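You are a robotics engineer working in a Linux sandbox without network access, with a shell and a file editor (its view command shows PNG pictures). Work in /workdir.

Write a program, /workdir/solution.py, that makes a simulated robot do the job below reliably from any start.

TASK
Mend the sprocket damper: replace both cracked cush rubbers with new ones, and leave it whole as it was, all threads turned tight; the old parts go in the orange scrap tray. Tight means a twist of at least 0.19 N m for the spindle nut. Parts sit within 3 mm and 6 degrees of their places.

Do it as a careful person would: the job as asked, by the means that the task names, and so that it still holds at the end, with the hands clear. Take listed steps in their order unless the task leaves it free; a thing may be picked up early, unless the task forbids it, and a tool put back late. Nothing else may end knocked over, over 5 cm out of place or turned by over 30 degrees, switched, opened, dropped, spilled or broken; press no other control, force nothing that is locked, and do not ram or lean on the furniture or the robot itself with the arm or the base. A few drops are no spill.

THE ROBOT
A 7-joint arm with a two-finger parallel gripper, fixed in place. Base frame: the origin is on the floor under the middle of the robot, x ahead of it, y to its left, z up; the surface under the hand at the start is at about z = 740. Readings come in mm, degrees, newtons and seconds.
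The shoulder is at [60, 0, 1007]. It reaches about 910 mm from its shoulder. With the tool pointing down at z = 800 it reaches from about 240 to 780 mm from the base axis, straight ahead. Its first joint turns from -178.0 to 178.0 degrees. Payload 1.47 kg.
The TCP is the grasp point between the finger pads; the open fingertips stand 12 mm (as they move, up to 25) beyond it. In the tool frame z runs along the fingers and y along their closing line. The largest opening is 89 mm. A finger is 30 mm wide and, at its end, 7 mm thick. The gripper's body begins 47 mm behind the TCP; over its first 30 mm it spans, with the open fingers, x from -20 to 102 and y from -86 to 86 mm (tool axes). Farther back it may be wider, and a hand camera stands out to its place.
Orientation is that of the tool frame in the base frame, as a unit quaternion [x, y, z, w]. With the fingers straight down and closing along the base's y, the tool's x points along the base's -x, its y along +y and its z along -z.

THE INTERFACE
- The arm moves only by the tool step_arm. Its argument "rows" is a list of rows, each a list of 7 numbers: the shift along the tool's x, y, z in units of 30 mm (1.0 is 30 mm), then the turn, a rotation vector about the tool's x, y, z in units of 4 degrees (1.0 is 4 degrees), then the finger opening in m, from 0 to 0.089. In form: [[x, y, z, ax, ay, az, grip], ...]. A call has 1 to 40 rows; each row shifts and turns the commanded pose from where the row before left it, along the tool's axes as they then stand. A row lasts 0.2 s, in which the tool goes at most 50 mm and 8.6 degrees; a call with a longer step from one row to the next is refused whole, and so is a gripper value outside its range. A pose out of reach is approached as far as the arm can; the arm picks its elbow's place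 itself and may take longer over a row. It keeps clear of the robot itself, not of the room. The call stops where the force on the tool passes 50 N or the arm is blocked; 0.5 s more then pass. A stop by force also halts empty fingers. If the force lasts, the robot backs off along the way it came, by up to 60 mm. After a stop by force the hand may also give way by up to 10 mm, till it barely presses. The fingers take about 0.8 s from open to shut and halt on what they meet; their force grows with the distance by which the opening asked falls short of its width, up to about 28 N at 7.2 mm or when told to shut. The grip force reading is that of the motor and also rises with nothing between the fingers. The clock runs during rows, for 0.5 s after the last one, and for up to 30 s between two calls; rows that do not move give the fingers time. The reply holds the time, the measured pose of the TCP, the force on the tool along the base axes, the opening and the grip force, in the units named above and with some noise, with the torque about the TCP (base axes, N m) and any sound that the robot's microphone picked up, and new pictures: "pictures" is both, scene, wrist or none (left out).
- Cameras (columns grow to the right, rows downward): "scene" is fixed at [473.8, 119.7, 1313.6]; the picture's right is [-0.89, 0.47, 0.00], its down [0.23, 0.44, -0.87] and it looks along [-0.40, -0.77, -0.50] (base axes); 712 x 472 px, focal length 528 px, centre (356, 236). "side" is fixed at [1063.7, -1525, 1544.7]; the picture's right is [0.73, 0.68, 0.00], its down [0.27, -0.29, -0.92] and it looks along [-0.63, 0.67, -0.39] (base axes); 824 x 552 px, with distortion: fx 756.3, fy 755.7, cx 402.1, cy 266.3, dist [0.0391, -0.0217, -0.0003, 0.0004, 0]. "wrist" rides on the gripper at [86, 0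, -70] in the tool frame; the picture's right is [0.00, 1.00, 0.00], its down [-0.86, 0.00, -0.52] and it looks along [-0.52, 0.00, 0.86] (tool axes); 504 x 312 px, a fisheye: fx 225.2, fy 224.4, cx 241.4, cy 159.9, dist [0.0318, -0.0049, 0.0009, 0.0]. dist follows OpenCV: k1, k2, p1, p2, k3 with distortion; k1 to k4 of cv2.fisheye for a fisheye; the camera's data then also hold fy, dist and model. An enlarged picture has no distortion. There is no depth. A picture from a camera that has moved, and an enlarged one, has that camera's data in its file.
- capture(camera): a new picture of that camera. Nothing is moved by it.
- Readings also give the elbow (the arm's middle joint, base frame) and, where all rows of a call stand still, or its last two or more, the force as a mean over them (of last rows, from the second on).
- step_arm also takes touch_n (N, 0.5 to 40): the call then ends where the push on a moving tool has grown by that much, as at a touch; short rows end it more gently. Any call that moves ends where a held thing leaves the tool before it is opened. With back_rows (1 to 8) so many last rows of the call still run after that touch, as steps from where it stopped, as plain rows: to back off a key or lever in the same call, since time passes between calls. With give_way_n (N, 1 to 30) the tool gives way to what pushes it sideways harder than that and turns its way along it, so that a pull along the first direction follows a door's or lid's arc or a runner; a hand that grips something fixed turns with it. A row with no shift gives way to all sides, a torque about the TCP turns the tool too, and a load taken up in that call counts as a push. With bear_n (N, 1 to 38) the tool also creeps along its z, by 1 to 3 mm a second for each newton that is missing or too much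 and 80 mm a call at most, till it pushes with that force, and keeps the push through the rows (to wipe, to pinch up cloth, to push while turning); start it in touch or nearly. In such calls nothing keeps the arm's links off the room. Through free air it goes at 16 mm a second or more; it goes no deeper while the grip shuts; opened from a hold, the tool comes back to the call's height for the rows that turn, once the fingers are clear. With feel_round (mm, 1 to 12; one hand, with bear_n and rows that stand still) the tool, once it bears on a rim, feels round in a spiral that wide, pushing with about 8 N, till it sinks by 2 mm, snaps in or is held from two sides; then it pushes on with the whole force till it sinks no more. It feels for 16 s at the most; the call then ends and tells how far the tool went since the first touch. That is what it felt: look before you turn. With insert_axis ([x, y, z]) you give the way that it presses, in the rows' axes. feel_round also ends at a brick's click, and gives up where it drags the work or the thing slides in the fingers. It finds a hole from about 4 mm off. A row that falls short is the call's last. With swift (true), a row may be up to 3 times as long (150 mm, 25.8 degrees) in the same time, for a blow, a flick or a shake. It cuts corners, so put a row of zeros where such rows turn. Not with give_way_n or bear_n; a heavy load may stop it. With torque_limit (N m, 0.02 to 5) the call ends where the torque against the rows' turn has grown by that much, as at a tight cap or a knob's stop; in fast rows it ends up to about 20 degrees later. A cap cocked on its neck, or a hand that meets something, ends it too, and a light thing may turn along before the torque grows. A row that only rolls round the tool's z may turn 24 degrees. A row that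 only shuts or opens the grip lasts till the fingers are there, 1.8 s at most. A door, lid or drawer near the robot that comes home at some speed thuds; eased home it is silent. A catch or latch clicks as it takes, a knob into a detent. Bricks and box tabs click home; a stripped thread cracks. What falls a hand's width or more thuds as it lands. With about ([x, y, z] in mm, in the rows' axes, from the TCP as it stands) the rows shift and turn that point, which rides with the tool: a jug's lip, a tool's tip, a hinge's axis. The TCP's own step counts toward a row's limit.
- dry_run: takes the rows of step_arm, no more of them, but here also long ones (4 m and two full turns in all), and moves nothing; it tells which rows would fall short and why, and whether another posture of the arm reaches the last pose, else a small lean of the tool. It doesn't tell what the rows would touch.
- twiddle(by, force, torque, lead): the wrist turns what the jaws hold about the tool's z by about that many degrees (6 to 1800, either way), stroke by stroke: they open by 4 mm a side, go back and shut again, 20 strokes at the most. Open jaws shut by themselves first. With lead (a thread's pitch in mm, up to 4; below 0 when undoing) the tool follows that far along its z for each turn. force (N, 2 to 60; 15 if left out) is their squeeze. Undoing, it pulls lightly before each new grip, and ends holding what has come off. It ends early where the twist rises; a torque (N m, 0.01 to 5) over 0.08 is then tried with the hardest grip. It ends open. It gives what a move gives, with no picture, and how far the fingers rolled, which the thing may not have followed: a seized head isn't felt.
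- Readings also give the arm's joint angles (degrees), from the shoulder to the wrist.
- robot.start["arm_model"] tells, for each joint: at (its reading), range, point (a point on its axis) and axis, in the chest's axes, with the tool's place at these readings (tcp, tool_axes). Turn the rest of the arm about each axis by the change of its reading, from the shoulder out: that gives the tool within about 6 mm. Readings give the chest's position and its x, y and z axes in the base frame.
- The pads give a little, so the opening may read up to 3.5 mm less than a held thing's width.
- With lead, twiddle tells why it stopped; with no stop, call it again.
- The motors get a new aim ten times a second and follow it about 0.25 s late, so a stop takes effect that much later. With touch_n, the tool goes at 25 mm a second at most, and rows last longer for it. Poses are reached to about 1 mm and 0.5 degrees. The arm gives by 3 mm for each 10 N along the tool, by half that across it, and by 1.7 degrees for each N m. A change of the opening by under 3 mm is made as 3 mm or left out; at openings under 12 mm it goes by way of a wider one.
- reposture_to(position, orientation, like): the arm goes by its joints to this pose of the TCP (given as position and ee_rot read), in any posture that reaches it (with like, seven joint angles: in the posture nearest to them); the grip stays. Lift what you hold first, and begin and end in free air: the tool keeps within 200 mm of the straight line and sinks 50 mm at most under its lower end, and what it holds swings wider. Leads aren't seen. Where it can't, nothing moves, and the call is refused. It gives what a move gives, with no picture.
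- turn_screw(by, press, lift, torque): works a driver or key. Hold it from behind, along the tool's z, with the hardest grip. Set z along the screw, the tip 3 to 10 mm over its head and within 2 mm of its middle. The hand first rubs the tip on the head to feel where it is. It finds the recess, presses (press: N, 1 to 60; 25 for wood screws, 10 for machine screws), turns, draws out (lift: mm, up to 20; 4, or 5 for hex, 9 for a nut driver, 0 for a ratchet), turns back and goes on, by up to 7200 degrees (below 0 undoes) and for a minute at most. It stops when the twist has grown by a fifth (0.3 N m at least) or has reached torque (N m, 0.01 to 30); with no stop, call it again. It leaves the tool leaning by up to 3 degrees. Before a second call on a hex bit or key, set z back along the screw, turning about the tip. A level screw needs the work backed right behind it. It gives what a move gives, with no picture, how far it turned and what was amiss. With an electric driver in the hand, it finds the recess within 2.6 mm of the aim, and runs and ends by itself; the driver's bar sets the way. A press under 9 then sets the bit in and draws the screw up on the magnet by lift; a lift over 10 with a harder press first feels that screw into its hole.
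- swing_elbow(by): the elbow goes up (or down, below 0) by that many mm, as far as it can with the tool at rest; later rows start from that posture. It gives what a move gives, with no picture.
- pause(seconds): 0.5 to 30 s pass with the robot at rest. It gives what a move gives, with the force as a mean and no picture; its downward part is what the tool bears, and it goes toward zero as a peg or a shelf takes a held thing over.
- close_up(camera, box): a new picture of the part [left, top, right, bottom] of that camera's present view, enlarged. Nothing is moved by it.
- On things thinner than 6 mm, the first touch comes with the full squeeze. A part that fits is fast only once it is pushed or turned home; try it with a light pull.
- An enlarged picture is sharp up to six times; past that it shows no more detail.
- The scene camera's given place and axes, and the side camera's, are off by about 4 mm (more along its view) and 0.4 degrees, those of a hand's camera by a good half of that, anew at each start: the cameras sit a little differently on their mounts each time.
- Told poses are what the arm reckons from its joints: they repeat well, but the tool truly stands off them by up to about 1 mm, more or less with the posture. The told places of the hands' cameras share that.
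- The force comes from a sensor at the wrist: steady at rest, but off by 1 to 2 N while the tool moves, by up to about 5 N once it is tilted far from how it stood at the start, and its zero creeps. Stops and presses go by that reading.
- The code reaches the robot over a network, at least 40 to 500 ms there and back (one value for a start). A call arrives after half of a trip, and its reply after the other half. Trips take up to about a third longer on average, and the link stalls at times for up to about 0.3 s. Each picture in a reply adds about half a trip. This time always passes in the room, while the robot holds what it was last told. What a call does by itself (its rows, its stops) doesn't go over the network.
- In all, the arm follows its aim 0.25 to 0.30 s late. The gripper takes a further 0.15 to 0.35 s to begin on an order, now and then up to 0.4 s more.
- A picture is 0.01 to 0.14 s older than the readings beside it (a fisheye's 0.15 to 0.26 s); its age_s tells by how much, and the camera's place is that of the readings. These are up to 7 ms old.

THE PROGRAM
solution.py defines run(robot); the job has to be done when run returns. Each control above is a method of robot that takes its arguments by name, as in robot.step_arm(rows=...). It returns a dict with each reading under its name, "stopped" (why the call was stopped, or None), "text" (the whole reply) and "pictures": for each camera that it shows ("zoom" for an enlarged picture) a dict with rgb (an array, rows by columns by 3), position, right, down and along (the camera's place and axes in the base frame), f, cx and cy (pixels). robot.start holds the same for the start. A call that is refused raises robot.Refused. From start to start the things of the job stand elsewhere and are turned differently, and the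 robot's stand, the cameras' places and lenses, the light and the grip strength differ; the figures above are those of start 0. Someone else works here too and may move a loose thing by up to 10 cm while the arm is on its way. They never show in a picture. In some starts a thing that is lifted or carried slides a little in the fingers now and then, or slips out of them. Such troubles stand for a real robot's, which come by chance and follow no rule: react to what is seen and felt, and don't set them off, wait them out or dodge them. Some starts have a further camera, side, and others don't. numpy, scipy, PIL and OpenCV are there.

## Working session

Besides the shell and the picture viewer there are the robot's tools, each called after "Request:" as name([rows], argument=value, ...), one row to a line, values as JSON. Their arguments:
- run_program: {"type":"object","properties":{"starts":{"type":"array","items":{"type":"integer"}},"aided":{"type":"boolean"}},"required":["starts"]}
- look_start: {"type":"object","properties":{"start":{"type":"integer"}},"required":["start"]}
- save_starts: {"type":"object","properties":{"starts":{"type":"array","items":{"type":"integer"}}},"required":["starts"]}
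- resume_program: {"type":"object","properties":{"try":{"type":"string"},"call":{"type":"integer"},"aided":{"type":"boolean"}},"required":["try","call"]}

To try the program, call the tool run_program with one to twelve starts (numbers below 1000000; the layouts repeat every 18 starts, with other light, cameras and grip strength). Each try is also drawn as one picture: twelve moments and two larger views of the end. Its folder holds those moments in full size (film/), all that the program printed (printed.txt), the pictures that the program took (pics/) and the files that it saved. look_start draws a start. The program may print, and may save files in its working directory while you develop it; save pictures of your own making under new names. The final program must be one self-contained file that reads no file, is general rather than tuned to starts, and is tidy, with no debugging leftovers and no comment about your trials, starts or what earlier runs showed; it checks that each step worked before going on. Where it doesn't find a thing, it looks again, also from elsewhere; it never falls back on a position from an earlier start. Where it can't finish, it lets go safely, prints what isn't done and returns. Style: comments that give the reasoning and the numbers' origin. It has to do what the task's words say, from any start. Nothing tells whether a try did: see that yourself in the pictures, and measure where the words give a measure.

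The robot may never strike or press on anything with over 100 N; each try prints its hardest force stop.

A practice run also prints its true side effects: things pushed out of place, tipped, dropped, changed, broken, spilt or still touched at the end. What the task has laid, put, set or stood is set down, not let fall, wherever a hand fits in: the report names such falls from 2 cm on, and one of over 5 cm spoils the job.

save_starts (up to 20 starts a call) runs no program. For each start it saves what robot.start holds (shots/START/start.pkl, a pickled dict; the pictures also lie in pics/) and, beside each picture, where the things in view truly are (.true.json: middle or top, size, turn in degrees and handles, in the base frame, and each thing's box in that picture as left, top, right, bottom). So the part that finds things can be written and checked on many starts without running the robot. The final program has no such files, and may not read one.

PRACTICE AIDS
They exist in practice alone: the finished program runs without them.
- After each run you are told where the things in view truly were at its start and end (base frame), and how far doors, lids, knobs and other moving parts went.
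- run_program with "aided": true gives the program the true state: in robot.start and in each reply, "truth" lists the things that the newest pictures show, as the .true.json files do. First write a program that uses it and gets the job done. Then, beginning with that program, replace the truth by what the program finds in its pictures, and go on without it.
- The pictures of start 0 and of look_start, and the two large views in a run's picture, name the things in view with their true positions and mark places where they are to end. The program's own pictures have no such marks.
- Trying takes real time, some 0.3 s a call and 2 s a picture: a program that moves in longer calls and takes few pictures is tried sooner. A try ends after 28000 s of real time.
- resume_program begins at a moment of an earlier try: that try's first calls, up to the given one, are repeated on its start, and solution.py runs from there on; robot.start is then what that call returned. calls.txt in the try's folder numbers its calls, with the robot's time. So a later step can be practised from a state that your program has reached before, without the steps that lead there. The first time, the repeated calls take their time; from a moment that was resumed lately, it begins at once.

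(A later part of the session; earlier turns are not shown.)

Request:
run_program(starts=[136,137,138,139,140,141,142,143,144,145,146,147])

```text
start 136: the program ran to its end; ended at 959 s after 330 calls; force stops 0; side effects: none; picture: runs/046_start136/film.png
truly, at the start (base frame, mm): black cush rubber middle [496.0, 107.0, 753.0], turned -139.0 degrees; black cush rubber middle [549.0, 256.0, 819.0], turned -90.0 degrees; black cush rubber middle [658.0, 126.0, 753.0], turned 6.0 degrees; black cush rubber middle [599.0, 188.0, 819.0], turned -90.0 degrees; sprocket carrier middle [585.0, 230.0, 840.0], turned -90.0 degrees; wheel spacer middle [585.0, 230.0, 874.0], turned -90.0 degrees; spindle washer middle [585.0, 230.0, 884.0], turned -90.0 degrees; spindle nut middle [585.0, 230.0, 893.0], turned -90.0 degrees; cracked cush rubber middle [599.0, 272.0, 819.0], turned -90.0 degrees; cracked cush rubber middle [549.0, 204.0, 819.0], turned -90.0 degrees; w scrap top [605.0, 6.0, 744.0], turned -104.0 degrees
truly, at the end (base frame, mm): black cush rubber middle [599.0, 272.0, 819.0], turned -116.0 degrees; black cush rubber middle [549.0, 256.0, 819.0], turned -90.0 degrees; black cush rubber middle [550.0, 204.0, 819.0], turned -29.0 degrees; black cush rubber middle [599.0, 188.0, 819.0], turned -90.0 degrees; sprocket carrier middle [585.0, 230.0, 840.0], turned -91.0 degrees; wheel spacer middle [585.0, 230.0, 874.0], turned -86.0 degrees; spindle washer middle [585.0, 230.0, 884.0], turned -104.0 degrees; spindle nut middle [585.0, 230.0, 893.0], turned 13.0 degrees; cracked cush rubber middle [600.0, -19.0, 757.0], turned 65.0 degrees; cracked cush rubber middle [614.0, 32.0, 757.0], turned -81.0 degrees; w scrap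 top [605.0, 6.0, 744.0], turned -104.0 degrees; orange scrap tray middle [605.0, 6.0, 755.0], turned -104.0 degrees; sprocket damper leaflet middle [794.0, 265.0, 873.0], turned -88.0 degrees
carrier: it did not come to rest on a flat place
carrier: it slipped out of the fingers
Done: both rubbers are replaced, the nut is tight, and the old rubbers are in the tray.

start 137: the program ran to its end; ended at 1015 s after 332 calls; force stops 0; side effects: none; picture: runs/046_start137/film.png
truly, at the start (base frame, mm): black cush rubber middle [435.0, 201.0, 753.0], turned -90.0 degrees; black cush rubber middle [656.0, 150.0, 819.0], turned 180.0 degrees; black cush rubber middle [469.0, 267.0, 753.0], turned 115.0 degrees; sprocket carrier middle [630.0, 115.0, 840.0], turned 180.0 degrees; wheel spacer middle [630.0, 115.0, 874.0], turned 180.0 degrees; spindle washer middle [630.0, 115.0, 884.0], turned 180.0 degrees; spindle nut middle [630.0, 115.0, 893.0], turned 180.0 degrees; cracked cush rubber middle [672.0, 101.0, 819.0], turned 180.0 degrees; cracked cush rubber middle [604.0, 150.0, 819.0], turned 180.0 degrees; w scrap top [445.0, 91.0, 744.0], turned -173.0 degrees; orange scrap tray middle [445.0, 91.0, 755.0], turned -173.0 degrees; sprocket damper leaflet middle [645.0, -89.0, 873.0], turned 178.0 degrees
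truly, at the end (base frame, mm): black cush rubber middle [604.0, 151.0, 819.0], turned -67.0 degrees; black cush rubber middle [656.0, 151.0, 819.0], turned -180.0 degrees; black cush rubber middle [672.0, 101.0, 819.0], turned 150.0 degrees; sprocket carrier middle [630.0, 115.0, 840.0], turned 180.0 degrees; wheel spacer middle [630.0, 115.0, 874.0], turned 177.0 degrees; spindle washer middle [630.0, 115.0, 884.0], turned -151.0 degrees; spindle nut middle [630.0, 115.0, 893.0], turned 34.0 degrees; cracked cush rubber middle [476.0, 94.0, 757.0], turned -178.0 degrees; cracked cush rubber middle [422.0, 89.0, 757.0], turned -90.0 degrees; w scrap top [445.0, 91.0, 744.0], turned -173.0 degrees; orange scrap tray middle [445.0, 91.0, 755.0], turned -173.0 degrees; sprocket damper leaflet middle [645.0, -89.0, 873.0], turned 178.0 degrees
washer: the fingers shut to 0.0 mm
Done: both rubbers are replaced, the nut is tight, and the old rubbers are in the tray.

start 138: the program ran to its end; ended at 890 s after 316 calls; force stops 0; side effects: none; picture: runs/046_start138/film.png
truly, at the start (base frame, mm): black cush rubber middle [388.0, -40.0, 753.0], turned 107.0 degrees; black cush rubber middle [535.0, -322.0, 819.0], turned 135.0 degrees; black cush rubber middle [423.0, -80.0, 753.0], turned -134.0 degrees; black cush rubber middle [452.0, -309.0, 819.0], turned 135.0 degrees; sprocket carrier middle [492.0, -329.0, 840.0], turned 135.0 degrees; wheel spacer middle [492.0, -329.0, 874.0], turned 135.0 degrees; spindle washer middle [492.0, -329.0, 884.0], turned 135.0 degrees; spindle nut middle [492.0, -329.0, 893.0], turned 135.0 degrees; cracked cush rubber middle [511.0, -368.0, 819.0], turned 135.0 degrees; cracked cush rubber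 middle [498.0, -285.0, 819.0], turned 135.0 degrees; w scrap top [356.0, -173.0, 744.0], turned 140.0 degrees
truly, at the end (base frame, mm): black cush rubber middle [512.0, -368.0, 819.0], turned 92.0 degrees; black cush rubber middle [535.0, -322.0, 819.0], turned 135.0 degrees; black cush rubber middle [499.0, -286.0, 819.0], turned -124.0 degrees; black cush rubber middle [452.0, -309.0, 819.0], turned 135.0 degrees; sprocket carrier middle [492.0, -329.0, 840.0], turned 136.0 degrees; wheel spacer middle [491.0, -329.0, 874.0], turned 111.0 degrees; spindle washer middle [491.0, -329.0, 884.0], turned -169.0 degrees; spindle nut middle [492.0, -329.0, 893.0], turned 0.0 degrees; cracked cush rubber middle [333.0, -170.0, 757.0], turned 127.0 degrees; cracked cush rubber middle [379.0, -190.0, 757.0], turned -142.0 degrees; w scrap top [356.0, -173.0, 744.0], turned 140.0 degrees; orange scrap tray middle [356.0, -173.0, 755.0], turned 140.0 degrees; sprocket damper leaflet middle [349.0, -487.0, 873.0], turned 135.0 degrees
Done: both rubbers are replaced, the nut is tight, and the old rubbers are in the tray.

start 139: the program ran to its end; ended at 895 s after 310 calls; force stops 0; side effects: none; picture: runs/046_start139/film.png
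truly, at the start (base frame, mm): black cush rubber middle [348.0, 343.0, 753.0], turned -135.0 degrees; black cush rubber middle [449.0, 356.0, 819.0], turned -90.0 degrees; black cush rubber middle [323.0, 153.0, 753.0], turned -39.0 degrees; black cush rubber middle [499.0, 288.0, 819.0], turned -90.0 degrees; sprocket carrier middle [485.0, 330.0, 840.0], turned -90.0 degrees; wheel spacer middle [485.0, 330.0, 874.0], turned -90.0 degrees; spindle washer middle [485.0, 330.0, 884.0], turned -90.0 degrees; spindle nut middle [485.0, 330.0, 893.0], turned -90.0 degrees; cracked cush rubber middle [449.0, 304.0, 819.0], turned -90.0 degrees; w scrap top [461.0, 143.0, 744.0], turned 111.0 degrees; orange scrap tray middle [461.0, 143.0, 755.0], turned 111.0 degrees; sprocket damper leaflet middle [699.0, 314.0, 873.0], turned -91.0 degrees
truly, at the end (base frame, mm): black cush rubber middle [450.0, 304.0, 819.0], turned -69.0 degrees; black cush rubber middle [449.0, 356.0, 819.0], turned -90.0 degrees; black cush rubber middle [499.0, 372.0, 819.0], turned -49.0 degrees; black cush rubber middle [499.0, 288.0, 819.0], turned -90.0 degrees; sprocket carrier middle [485.0, 330.0, 840.0], turned -90.0 degrees; wheel spacer middle [485.0, 330.0, 874.0], turned -41.0 degrees; spindle washer middle [485.0, 330.0, 884.0], turned -78.0 degrees; spindle nut middle [485.0, 330.0, 893.0], turned 133.0 degrees; cracked cush rubber middle [473.0, 117.0, 757.0], turned 96.0 degrees; cracked cush rubber middle [455.0, 165.0, 757.0], turned -167.0 degrees; w scrap top [461.0, 143.0, 744.0], turned 111.0 degrees; orange scrap tray middle [461.0, 143.0, 755.0], turned 111.0 degrees; sprocket damper leaflet middle [699.0, 314.0, 873.0], turned -91.0 degrees
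Done: both rubbers are replaced, the nut is tight, and the old rubbers are in the tray.

start 140: the program ran to its end; ended at 874 s after 313 calls; force stops 0; side effects: none; picture: runs/046_start140/film.png
truly, at the start (base frame, mm): black cush rubber middle [47.0, -606.0, 753.0], turned 17.0 degrees; black cush rubber middle [216.0, -561.0, 819.0], turned -135.0 degrees; black cush rubber middle [-66.0, -697.0, 753.0], turned -89.0 degrees; black cush rubber middle [203.0, -644.0, 819.0], turned -135.0 degrees; sprocket carrier middle [223.0, -604.0, 840.0], turned -135.0 degrees; wheel spacer middle [223.0, -604.0, 874.0], turned -135.0 degrees; spindle washer middle [223.0, -604.0, 884.0], turned -135.0 degrees; spindle nut middle [223.0, -604.0, 893.0], turned -135.0 degrees; cracked cush rubber middle [262.0, -584.0, 819.0], turned -135.0 degrees; cracked cush rubber middle [180.0, -598.0, 819.0], turned -135.0 degrees; w scrap top [62.0, -756.0, 744.0], turned -43.0 degrees
truly, at the end (base frame, mm): black cush rubber middle [263.0, -585.0, 819.0], turned -17.0 degrees; black cush rubber middle [216.0, -561.0, 819.0], turned -135.0 degrees; black cush rubber middle [179.0, -597.0, 819.0], turned -27.0 degrees; black cush rubber middle [203.0, -644.0, 819.0], turned -135.0 degrees; sprocket carrier middle [223.0, -604.0, 840.0], turned -136.0 degrees; wheel spacer middle [223.0, -604.0, 874.0], turned -135.0 degrees; spindle washer middle [223.0, -605.0, 884.0], turned -155.0 degrees; spindle nut middle [223.0, -604.0, 893.0], turned 34.0 degrees; cracked cush rubber middle [57.0, -725.0, 757.0], turned -45.0 degrees; cracked cush rubber middle [95.0, -760.0, 757.0], turned -65.0 degrees; w scrap top [63.0, -756.0, 744.0],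 turned -43.0 degrees; orange scrap tray middle [63.0, -756.0, 755.0], turned -43.0 degrees; sprocket damper leaflet middle [347.0, -773.0, 873.0], turned -137.0 degrees
Done: both rubbers are replaced, the nut is tight, and the old rubbers are in the tray.

start 141: the program ran to its end; ended at 933 s after 309 calls; force stops 0; side effects: none; picture: runs/046_start141/film.png
truly, at the start (base frame, mm): black cush rubber middle [665.0, 247.0, 753.0], turned 84.0 degrees; black cush rubber middle [656.0, 150.0, 819.0], turned 180.0 degrees; black cush rubber middle [500.0, 211.0, 753.0], turned 103.0 degrees; black cush rubber middle [588.0, 101.0, 819.0], turned 180.0 degrees; sprocket carrier middle [630.0, 115.0, 840.0], turned 180.0 degrees; wheel spacer middle [630.0, 115.0, 874.0], turned 180.0 degrees; spindle washer middle [630.0, 115.0, 884.0], turned 180.0 degrees; spindle nut middle [630.0, 115.0, 893.0], turned 180.0 degrees; cracked cush rubber middle [604.0, 150.0, 819.0], turned 180.0 degrees; w scrap top [441.0, 94.0, 744.0], turned 16.0 degrees; sprocket damper leaflet middle [618.0, -98.0, 873.0], turned 180.0 degrees; orange scrap tray middle [441.0, 94.0, 755.0], turned 16.0 degrees
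truly, at the end (base frame, mm): black cush rubber middle [605.0, 150.0, 819.0], turned 120.0 degrees; black cush rubber middle [656.0, 150.0, 819.0], turned 180.0 degrees; black cush rubber middle [672.0, 101.0, 819.0], turned 119.0 degrees; black cush rubber middle [588.0, 101.0, 819.0], turned 180.0 degrees; sprocket carrier middle [630.0, 115.0, 840.0], turned 179.0 degrees; wheel spacer middle [630.0, 115.0, 874.0], turned 158.0 degrees; spindle washer middle [630.0, 115.0, 884.0], turned 118.0 degrees; spindle nut middle [630.0, 115.0, 893.0], turned -74.0 degrees; cracked cush rubber middle [472.0, 93.0, 757.0], turned -176.0 degrees; cracked cush rubber middle [419.0, 88.0, 757.0], turned 40.0 degrees; w scrap top [441.0, 94.0, 744.0], turned 16.0 degrees; orange scrap tray middle [441.0, 94.0, 755.0], turned 16.0 degrees; sprocket damper leaflet middle [618.0, -98.0, 873.0], turned 180.0 degrees
Done: both rubbers are replaced, the nut is tight, and the old rubbers are in the tray.

start 142: the program ran to its end; ended at 927 s after 311 calls; force stops 0; side effects: none; picture: runs/046_start142/film.png
truly, at the start (base frame, mm): black cush rubber middle [553.0, -259.0, 753.0], turned -39.0 degrees; black cush rubber middle [535.0, -393.0, 819.0], turned 135.0 degrees; black cush rubber middle [404.0, -112.0, 753.0], turned -126.0 degrees; black cush rubber middle [452.0, -379.0, 819.0], turned 135.0 degrees; sprocket carrier middle [492.0, -399.0, 840.0], turned 135.0 degrees; wheel spacer middle [492.0, -399.0, 874.0], turned 135.0 degrees; spindle washer middle [492.0, -399.0, 884.0], turned 135.0 degrees; spindle nut middle [492.0, -399.0, 893.0], turned 135.0 degrees; cracked cush rubber middle [511.0, -439.0, 819.0], turned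 135.0 degrees; cracked cush rubber middle [498.0, -356.0, 819.0], turned 135.0 degrees; w scrap top [342.0, -253.0, 744.0], turned -178.0 degrees
truly, at the end (base frame, mm): black cush rubber middle [512.0, -439.0, 819.0], turned -4.0 degrees; black cush rubber middle [535.0, -393.0, 819.0], turned 135.0 degrees; black cush rubber middle [499.0, -356.0, 819.0], turned 165.0 degrees; black cush rubber middle [452.0, -379.0, 819.0], turned 135.0 degrees; sprocket carrier middle [491.0, -399.0, 840.0], turned 134.0 degrees; wheel spacer middle [492.0, -399.0, 874.0], turned -165.0 degrees; spindle washer middle [492.0, -399.0, 884.0], turned -158.0 degrees; spindle nut middle [492.0, -399.0, 893.0], turned -115.0 degrees; cracked cush rubber middle [372.0, -244.0, 757.0], turned 167.0 degrees; cracked cush rubber middle [321.0, -255.0, 757.0], turned -95.0 degrees; w scrap top [342.0, -253.0, 744.0], turned -178.0 degrees; orange scrap tray middle [342.0, -253.0, 755.0], turned -178.0 degrees; sprocket damper leaflet middle [317.0, -530.0, 873.0], turned 137.0 degrees
Done: both rubbers are replaced, the nut is tight, and the old rubbers are in the tray.

start 143: the program ran to its end; ended at 895 s after 325 calls; force stops 0; side effects: none; picture: runs/046_start143/film.png
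truly, at the start (base frame, mm): black cush rubber middle [201.0, 621.0, 753.0], turned -65.0 degrees; black cush rubber middle [322.0, 606.0, 819.0], turned -135.0 degrees; black cush rubber middle [262.0, 731.0, 753.0], turned -27.0 degrees; black cush rubber middle [309.0, 523.0, 819.0], turned -135.0 degrees; sprocket carrier middle [329.0, 562.0, 840.0], turned -135.0 degrees; wheel spacer middle [329.0, 562.0, 874.0], turned -135.0 degrees; spindle washer middle [329.0, 562.0, 884.0], turned -135.0 degrees; spindle nut middle [329.0, 562.0, 893.0], turned -135.0 degrees; cracked cush rubber middle [368.0, 582.0, 819.0], turned -135.0 degrees; cracked cush rubber middle [285.0, 569.0, 819.0], turned -135.0 degrees; w scrap top [130.0, 490.0, 744.0], turned -126.0 degrees; sprocket damper leaflet middle [463.0, 402.0, 873.0], turned -132.0 degrees
truly, at the end (base frame, mm): black cush rubber middle [285.0, 570.0, 819.0], turned -82.0 degrees; black cush rubber middle [322.0, 606.0, 819.0], turned -135.0 degrees; black cush rubber middle [368.0, 583.0, 819.0], turned 67.0 degrees; black cush rubber middle [309.0, 523.0, 819.0], turned -135.0 degrees; sprocket carrier middle [329.0, 562.0, 840.0], turned -135.0 degrees; wheel spacer middle [328.0, 562.0, 874.0], turned -171.0 degrees; spindle washer middle [329.0, 563.0, 884.0], turned 149.0 degrees; spindle nut middle [329.0, 562.0, 893.0], turned -52.0 degrees; cracked cush rubber middle [115.0, 471.0, 757.0], turned -80.0 degrees; cracked cush rubber middle [147.0, 513.0, 757.0], turned -101.0 degrees; w scrap top [130.0, 490.0, 744.0], turned -126.0 degrees; orange scrap tray middle [130.0, 490.0, 755.0], turned -126.0 degrees; sprocket damper leaflet middle [463.0, 402.0, 873.0], turned -132.0 degrees
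Done: both rubbers are replaced, the nut is tight, and the old rubbers are in the tray.

start 144: the program ran to its end; ended at 857 s after 306 calls; force stops 0; side effects: none; picture: runs/046_start144/film.png
truly, at the start (base frame, mm): black cush rubber middle [193.0, -469.0, 753.0], turned -89.0 degrees; black cush rubber middle [101.0, -606.0, 819.0], turned 90.0 degrees; black cush rubber middle [205.0, -296.0, 753.0], turned -70.0 degrees; black cush rubber middle [51.0, -538.0, 819.0], turned 90.0 degrees; sprocket carrier middle [65.0, -580.0, 840.0], turned 90.0 degrees; wheel spacer middle [65.0, -580.0, 874.0], turned 90.0 degrees; spindle washer middle [65.0, -580.0, 884.0], turned 90.0 degrees; spindle nut middle [65.0, -580.0, 893.0], turned 90.0 degrees; cracked cush rubber middle [51.0, -622.0, 819.0], turned 90.0 degrees; cracked cush rubber middle [101.0, -554.0, 819.0], turned 90.0 degrees; w scrap top [89.0, -394.0, 744.0], turned 86.0 degrees; sprocket damper leaflet middle [-135.0, -498.0, 873.0], turned 90.0 degrees; orange scrap tray middle [89.0, -394.0, 755.0], turned 86.0 degrees; engine leaflet middle [-366.0, -750.0, 873.0], turned -90.0 degrees
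truly, at the end (base frame, mm): black cush rubber middle [101.0, -555.0, 819.0], turned -150.0 degrees; black cush rubber middle [101.0, -606.0, 819.0], turned 90.0 degrees; black cush rubber middle [51.0, -622.0, 819.0], turned -100.0 degrees; black cush rubber middle [51.0, -538.0, 819.0], turned 90.0 degrees; sprocket carrier middle [65.0, -580.0, 840.0], turned 90.0 degrees; wheel spacer middle [65.0, -580.0, 874.0], turned 103.0 degrees; spindle washer middle [65.0, -580.0, 884.0], turned -5.0 degrees; spindle nut middle [65.0, -580.0, 893.0], turned -146.0 degrees; cracked cush rubber middle [80.0, -372.0, 757.0], turned 72.0 degrees; cracked cush rubber middle [88.0, -420.0, 757.0], turned -10.0 degrees; w scrap top [89.0, -394.0, 744.0], turned 86.0 degrees; orange scrap tray middle [89.0, -394.0, 755.0], turned 86.0 degrees; sprocket damper leaflet middle [-135.0, -498.0, 873.0], turned 90.0 degrees
Done: both rubbers are replaced, the nut is tight, and the old rubbers are in the tray.

start 145: the program ran to its end; ended at 1004 s after 310 calls; force stops 0; side effects: none; picture: runs/046_start145/film.png
truly, at the start (base frame, mm): black cush rubber middle [274.0, -343.0, 753.0], turned 85.0 degrees; black cush rubber middle [506.0, -400.0, 819.0], turned 180.0 degrees; black cush rubber middle [462.0, -289.0, 753.0], turned 10.0 degrees; sprocket carrier middle [480.0, -435.0, 840.0], turned 180.0 degrees; wheel spacer middle [480.0, -435.0, 874.0], turned 180.0 degrees; spindle washer middle [480.0, -435.0, 884.0], turned 180.0 degrees; spindle nut middle [480.0, -435.0, 893.0], turned 180.0 degrees; cracked cush rubber middle [522.0, -449.0, 819.0], turned 180.0 degrees; cracked cush rubber middle [454.0, -399.0, 819.0], turned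 180.0 degrees; w scrap top [260.0, -463.0, 744.0], turned -179.0 degrees
truly, at the end (base frame, mm): black cush rubber middle [522.0, -449.0, 819.0], turned 74.0 degrees; black cush rubber middle [506.0, -400.0, 819.0], turned 180.0 degrees; black cush rubber middle [455.0, -400.0, 819.0], turned 0.0 degrees; sprocket carrier middle [480.0, -435.0, 840.0], turned -180.0 degrees; wheel spacer middle [480.0, -435.0, 874.0], turned -175.0 degrees; spindle washer middle [480.0, -435.0, 884.0], turned -141.0 degrees; spindle nut middle [480.0, -435.0, 893.0], turned -66.0 degrees; cracked cush rubber middle [288.0, -464.0, 757.0], turned 169.0 degrees; cracked cush rubber middle [234.0, -465.0, 757.0], turned 25.0 degrees; w scrap top [260.0, -463.0, 744.0], turned -179.0 degrees; orange scrap tray middle [260.0, -463.0, 755.0], turned -179.0 degrees; sprocket damper leaflet middle [431.0, -647.0, 873.0], turned 179.0 degrees
Done: both rubbers are replaced, the nut is tight, and the old rubbers are in the tray.

start 146: the program ran to its end; ended at 845 s after 302 calls; force stops 0; side effects: none; picture: runs/046_start146/film.png
truly, at the start (base frame, mm): black cush rubber middle [421.0, 49.0, 753.0], turned 73.0 degrees; black cush rubber middle [420.0, 286.0, 819.0], turned -45.0 degrees; black cush rubber middle [409.0, 126.0, 753.0], turned 167.0 degrees; black cush rubber middle [502.0, 273.0, 819.0], turned -45.0 degrees; sprocket carrier middle [463.0, 293.0, 840.0], turned -45.0 degrees; wheel spacer middle [463.0, 293.0, 874.0], turned -45.0 degrees; spindle washer middle [463.0, 293.0, 884.0], turned -45.0 degrees; spindle nut middle [463.0, 293.0, 893.0], turned -45.0 degrees; cracked cush rubber middle [456.0, 250.0, 819.0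], turned -45.0 degrees; w scrap top [562.0, 124.0, 744.0], turned -48.0 degrees
truly, at the end (base frame, mm): black cush rubber middle [457.0, 250.0, 819.0], turned 39.0 degrees; black cush rubber middle [420.0, 286.0, 819.0], turned -45.0 degrees; black cush rubber middle [443.0, 333.0, 819.0], turned -178.0 degrees; black cush rubber middle [502.0, 273.0, 819.0], turned -45.0 degrees; sprocket carrier middle [463.0, 293.0, 840.0], turned -44.0 degrees; wheel spacer middle [463.0, 294.0, 874.0], turned -159.0 degrees; spindle washer middle [463.0, 293.0, 884.0], turned -49.0 degrees; spindle nut middle [463.0, 293.0, 893.0], turned 139.0 degrees; cracked cush rubber middle [580.0, 108.0, 757.0], turned -5.0 degrees; cracked cush rubber middle [540.0, 139.0, 757.0], turned -26.0 degrees; w scrap top [562.0, 124.0, 744.0], turned -48.0 degrees; orange scrap tray middle [562.0, 124.0, 755.0], turned -48.0 degrees; sprocket damper leaflet middle [598.0, 443.0, 873.0], turned -47.0 degrees
Done: both rubbers are replaced, the nut is tight, and the old rubbers are in the tray.

start 147: the program ran to its end; ended at 1006 s after 360 calls; force stops 0; side effects: none; picture: runs/046_start147/film.png
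truly, at the start (base frame, mm): black cush rubber middle [408.0, -61.0, 753.0], turned -42.0 degrees; black cush rubber middle [535.0, -322.0, 819.0], turned 135.0 degrees; black cush rubber middle [492.0, -157.0, 753.0], turned -136.0 degrees; black cush rubber middle [452.0, -309.0, 819.0], turned 135.0 degrees; sprocket carrier middle [492.0, -329.0, 840.0], turned 135.0 degrees; wheel spacer middle [492.0, -329.0, 874.0], turned 135.0 degrees; spindle washer middle [492.0, -329.0, 884.0], turned 135.0 degrees; spindle nut middle [492.0, -329.0, 893.0], turned 135.0 degrees; cracked cush rubber middle [511.0, -368.0, 819.0], turned 135.0 degrees; cracked cush rubber middle [498.0, -285.0, 819.0], turned 135.0 degrees; w scrap top [350.0, -186.0, 744.0], turned 138.0 degrees
truly, at the end (base frame, mm): black cush rubber middle [512.0, -368.0, 819.0], turned -62.0 degrees; black cush rubber middle [535.0, -322.0, 819.0], turned 135.0 degrees; black cush rubber middle [499.0, -286.0, 819.0], turned -163.0 degrees; sprocket carrier middle [491.0, -329.0, 840.0], turned 134.0 degrees; wheel spacer middle [492.0, -328.0, 874.0], turned 126.0 degrees; spindle washer middle [491.0, -328.0, 884.0], turned -78.0 degrees; spindle nut middle [492.0, -329.0, 893.0], turned -27.0 degrees; cracked cush rubber middle [339.0, -163.0, 757.0], turned 122.0 degrees; cracked cush rubber middle [370.0, -205.0, 757.0], turned -135.0 degrees; w scrap top [350.0, -186.0, 744.0], turned 138.0 degrees; orange scrap tray middle [350.0, -186.0, 755.0], turned 138.0 degrees; sprocket damper leaflet middle [327.0, -454.0, 873.0], turned 137.0 degrees
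washer: it slipped out of the fingers
spacer: it slipped out of the fingers
Done: both rubbers are replaced, the nut is tight, and the old rubbers are in the tray.
```

```bash
cd /workdir; sed -n '/> take_off carrier/,/> take_off cracked/p' runs/046_start136/log.txt | grep -v 'gap 8[89]' | cut -c1-175 | head -42; grep SURVEY runs/046_start136/log.txt
```

```text
> take_off carrier #73 t300
  HEAD 162 room 20 [585.5 230.  814.6]
      #74 t301 step 2  [450.4, 302.2, 987.1] F [-0.2, 0.0, 0.4] gap 69.9 0.0 q1 -39 q7 -104.7 ez 1296  
      #75 t303 step 7  [585.6, 230.6, 986.6] F [-0.2, 0.2, 0.4] gap 69.9 0.0 q1 -28 q7 -129.9 ez 1258  
      #76 t305 step 5  [585.7, 230.2, 918.4] F [0.0, -0.1, 0.3] gap 69.9 0.0 q1 -28 q7 -128.0 ez 1252  
      #77 t306 step 3  [585.5, 229.4, 895.3] F [0.0, 0.0, 0.2] gap 69.9 0.1 q1 -28 q7 -127.3 ez 1247  
      #78 t308 step 7 {'touch_n': 4} [585.3, 230.3, 872.8] F [0.0, 0.0, 0.4] gap 69.9 0.1 q1 -27 q7 -126.5 ez 1242  
      #79 t310 step 1  [585.2, 229.6, 872.9] F [0.2, 0.4, 0.4] gap 47.7 28.0 q1 -27 q7 -126.6 ez 1243  
  GRIP gap 47.7 offset [-0.   0.4 58.3] tilt [-0.  0.  0.]
      #80 t313 step 10  [585.9, 230.1, 901.9] F [-0.2, -0.2, -6.7] gap 47.7 27.3 q1 -28 q7 -127.6 ez 1249  
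      #81 t315 step 9  [585.9, 229.9, 985.8] F [-0.1, -0.2, -6.6] gap 47.7 28.4 q1 -28 q7 -129.7 ez 1260  
> park carrier #81 t315
  HEAD 160 room 57 [537.5 410.  740.6]
      #82 t318 step 8  [536.5, 409.4, 986.2] F [0.2, -0.1, -6.3] gap 47.7 28.0 q1 -23 q7 -108.9 ez 1218  
      #83 t320 step 9  [536.4, 410.5, 838.5] F [0.0, -0.1, -6.4] gap 47.7 27.8 q1 -24 q7 -105.6 ez 1191  
      #84 t322 step 8 {'touch_n': 5} [537.0, 409.9, 824.1] F [-0.1, 0.0, 0.3] gap 47.1 0.1 q1 -23 q7 -105.2 ez 1186 row 6: TOUCH now lies on the row's line, as far along as th
!! carrier: it did not come to rest on a flat place
      #85 t329 step 17 {'touch_n': 20} [536.9, 409.8, 986.7] F [0.0, -0.1, 0.2] gap 0.0 22.0 q1 -22 q7 -109.0 ez 1216  
!! carrier: it slipped out of the fingers
> find carrier #85 t329
> hunt carrier #85 t329
  GUESS carrier stand [537.1 410.6] 0.87 [535.8 412.7 766.5] t0 | 0.40 [582.  352.9 803.8] t60 | 0.34 [575.8 351.9 800.3] t59 | 0.23 [576.  336.2 802.8] t58 None
  FOUND carrier score 0.86 loose [535.9 412.2 765.9] tilt 0 None
> pick_up carrier #102 t383
  HEAD 121 room 70 [535.9 412.2 740.6]
      #103 t385 step 1  [504.9, 423.3, 987.0] F [0.1, 0.1, 0.3] gap 69.9 0.1 q1 -24 q7 -107.1 ez 1229  
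      #104 t386 step 5  [535.4, 412.1, 986.7] F [-0.2, 0.1, 0.1] gap 69.9 0.0 q1 -18 q7 -72.1 ez 1219  
      #105 t388 step 7  [536.2, 411.4, 874.4] F [0.2, 0.0, 0.2] gap 69.9 0.0 q1 -19 q7 -70.3 ez 1206  
  SIGHT carrier [(array([535.9, 412.2, 740.6,  68. ]), np.float32(0.8445445))] [535.7 412.2 740.6  -4.7] None
      #107 t390 step 5  [536.4, 411.5, 822.1] F [0.1, 0.0, 0.4] gap 69.9 0.1 q1 -18 q7 -69.2 ez 1190  
      #108 t391 step 2  [535.5, 412.3, 822.4] F [0.2, -0.1, 0.3] gap 69.9 0.1 q1 -18 q7 -69.1 ez 1191  
      #109 t393 step 7 {'touch_n': 4} [535.7, 412.3, 799.7] F [0.2, 0.1, 0.4] gap 69.9 0.1 q1 -18 q7 -68.6 ez 1184  
      #110 t395 step 1  [535.5, 412.2, 799.7] F [-1.4, -1.5, 0.7] gap 47.7 28.0 q1 -18 q7 -68.6 ez 1184  
  GRIP gap 47.7 offset [-0.1  0.1 59.1] tilt [-0.  0.  0.]
      #111 t396 step 4  [535.5, 412.1, 819.3] F [-0.1, -0.1, -6.9] gap 47.7 28.4 q1 -19 q7 -69.1 ez 1191  
      #112 t404 step 17 {'touch_n': 20} [535.6, 411.9, 988.8] F [0.0, 0.0, -6.3] gap 47.7 28.0 q1 -18 q7 -72.3 ez 1221  
> park carrier #112 t404
  HEAD 125 room 70 [573.5 414.  740.6]
      #113 t405 step 2  [574.0, 413.4, 987.8] F [0.2, 0.4, -5.9] gap 47.7 28.0 q1 -13 q7 -78.7 ez 1184  
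      #114 t407 step 9  [573.7, 413.3, 840.0] F [0.2, 0.0, -6.3] gap 47.7 28.2 q1 -16 q7 -75.9 ez 1169  
      #115 t410 step 8 {'touch_n': 5} [573.9, 413.5, 803.7] F [0.3, 0.0, -6.3] gap 47.7 27.6 q1 -16 q7 -75.3 ez 1156  
      #116 t412 step 10 {'touch_n': 4} [574.2, 414.2, 799.8] F [0.2, 0.0, -4.1] gap 47.7 28.3 q1 -16 q7 -75.3 ez 1155 row 7: TOUCH now lies on the row's line, as far along as 
  SURVEY z 740.6 mount [-2.   0.8  1.4  0.1 -0.1  0. ] hub [585.5 230. ] None tray [606.7   6.6 740.6  75.1] spares [(array([498.5, 108.5]), 'bench'), (array([659., 125.]), 'bench')]
```

```bash
cd /workdir && cat dev/build.sh && sh dev/build.sh final && wc solution.py && awk 'length>120' solution.py | wc -l && diff -r src dev/src_v3 && echo same; grep -n -E "open\(|pickle|truth|log\(|spy|import " solution.py
```

```text
cd /workdir; if [ "$1" = final ]; then cat src/*.py > solution.py; else cat src/*.py dev/spy.py > solution.py; fi; python -m py_compile solution.py && wc -l solution.py
1622 solution.py
 1622 10259 82763 solution.py
0
same
13:import copy
14:from contextlib import suppress
15:from dataclasses import dataclass
16:from itertools import product
18:import cv2
19:import numpy as np
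20:from scipy import ndimage
21:from scipy.spatial.transform import Rotation
179:    image = cv2.GaussianBlur(np.log(rgb + 25), (0, 0), 0.8)
```

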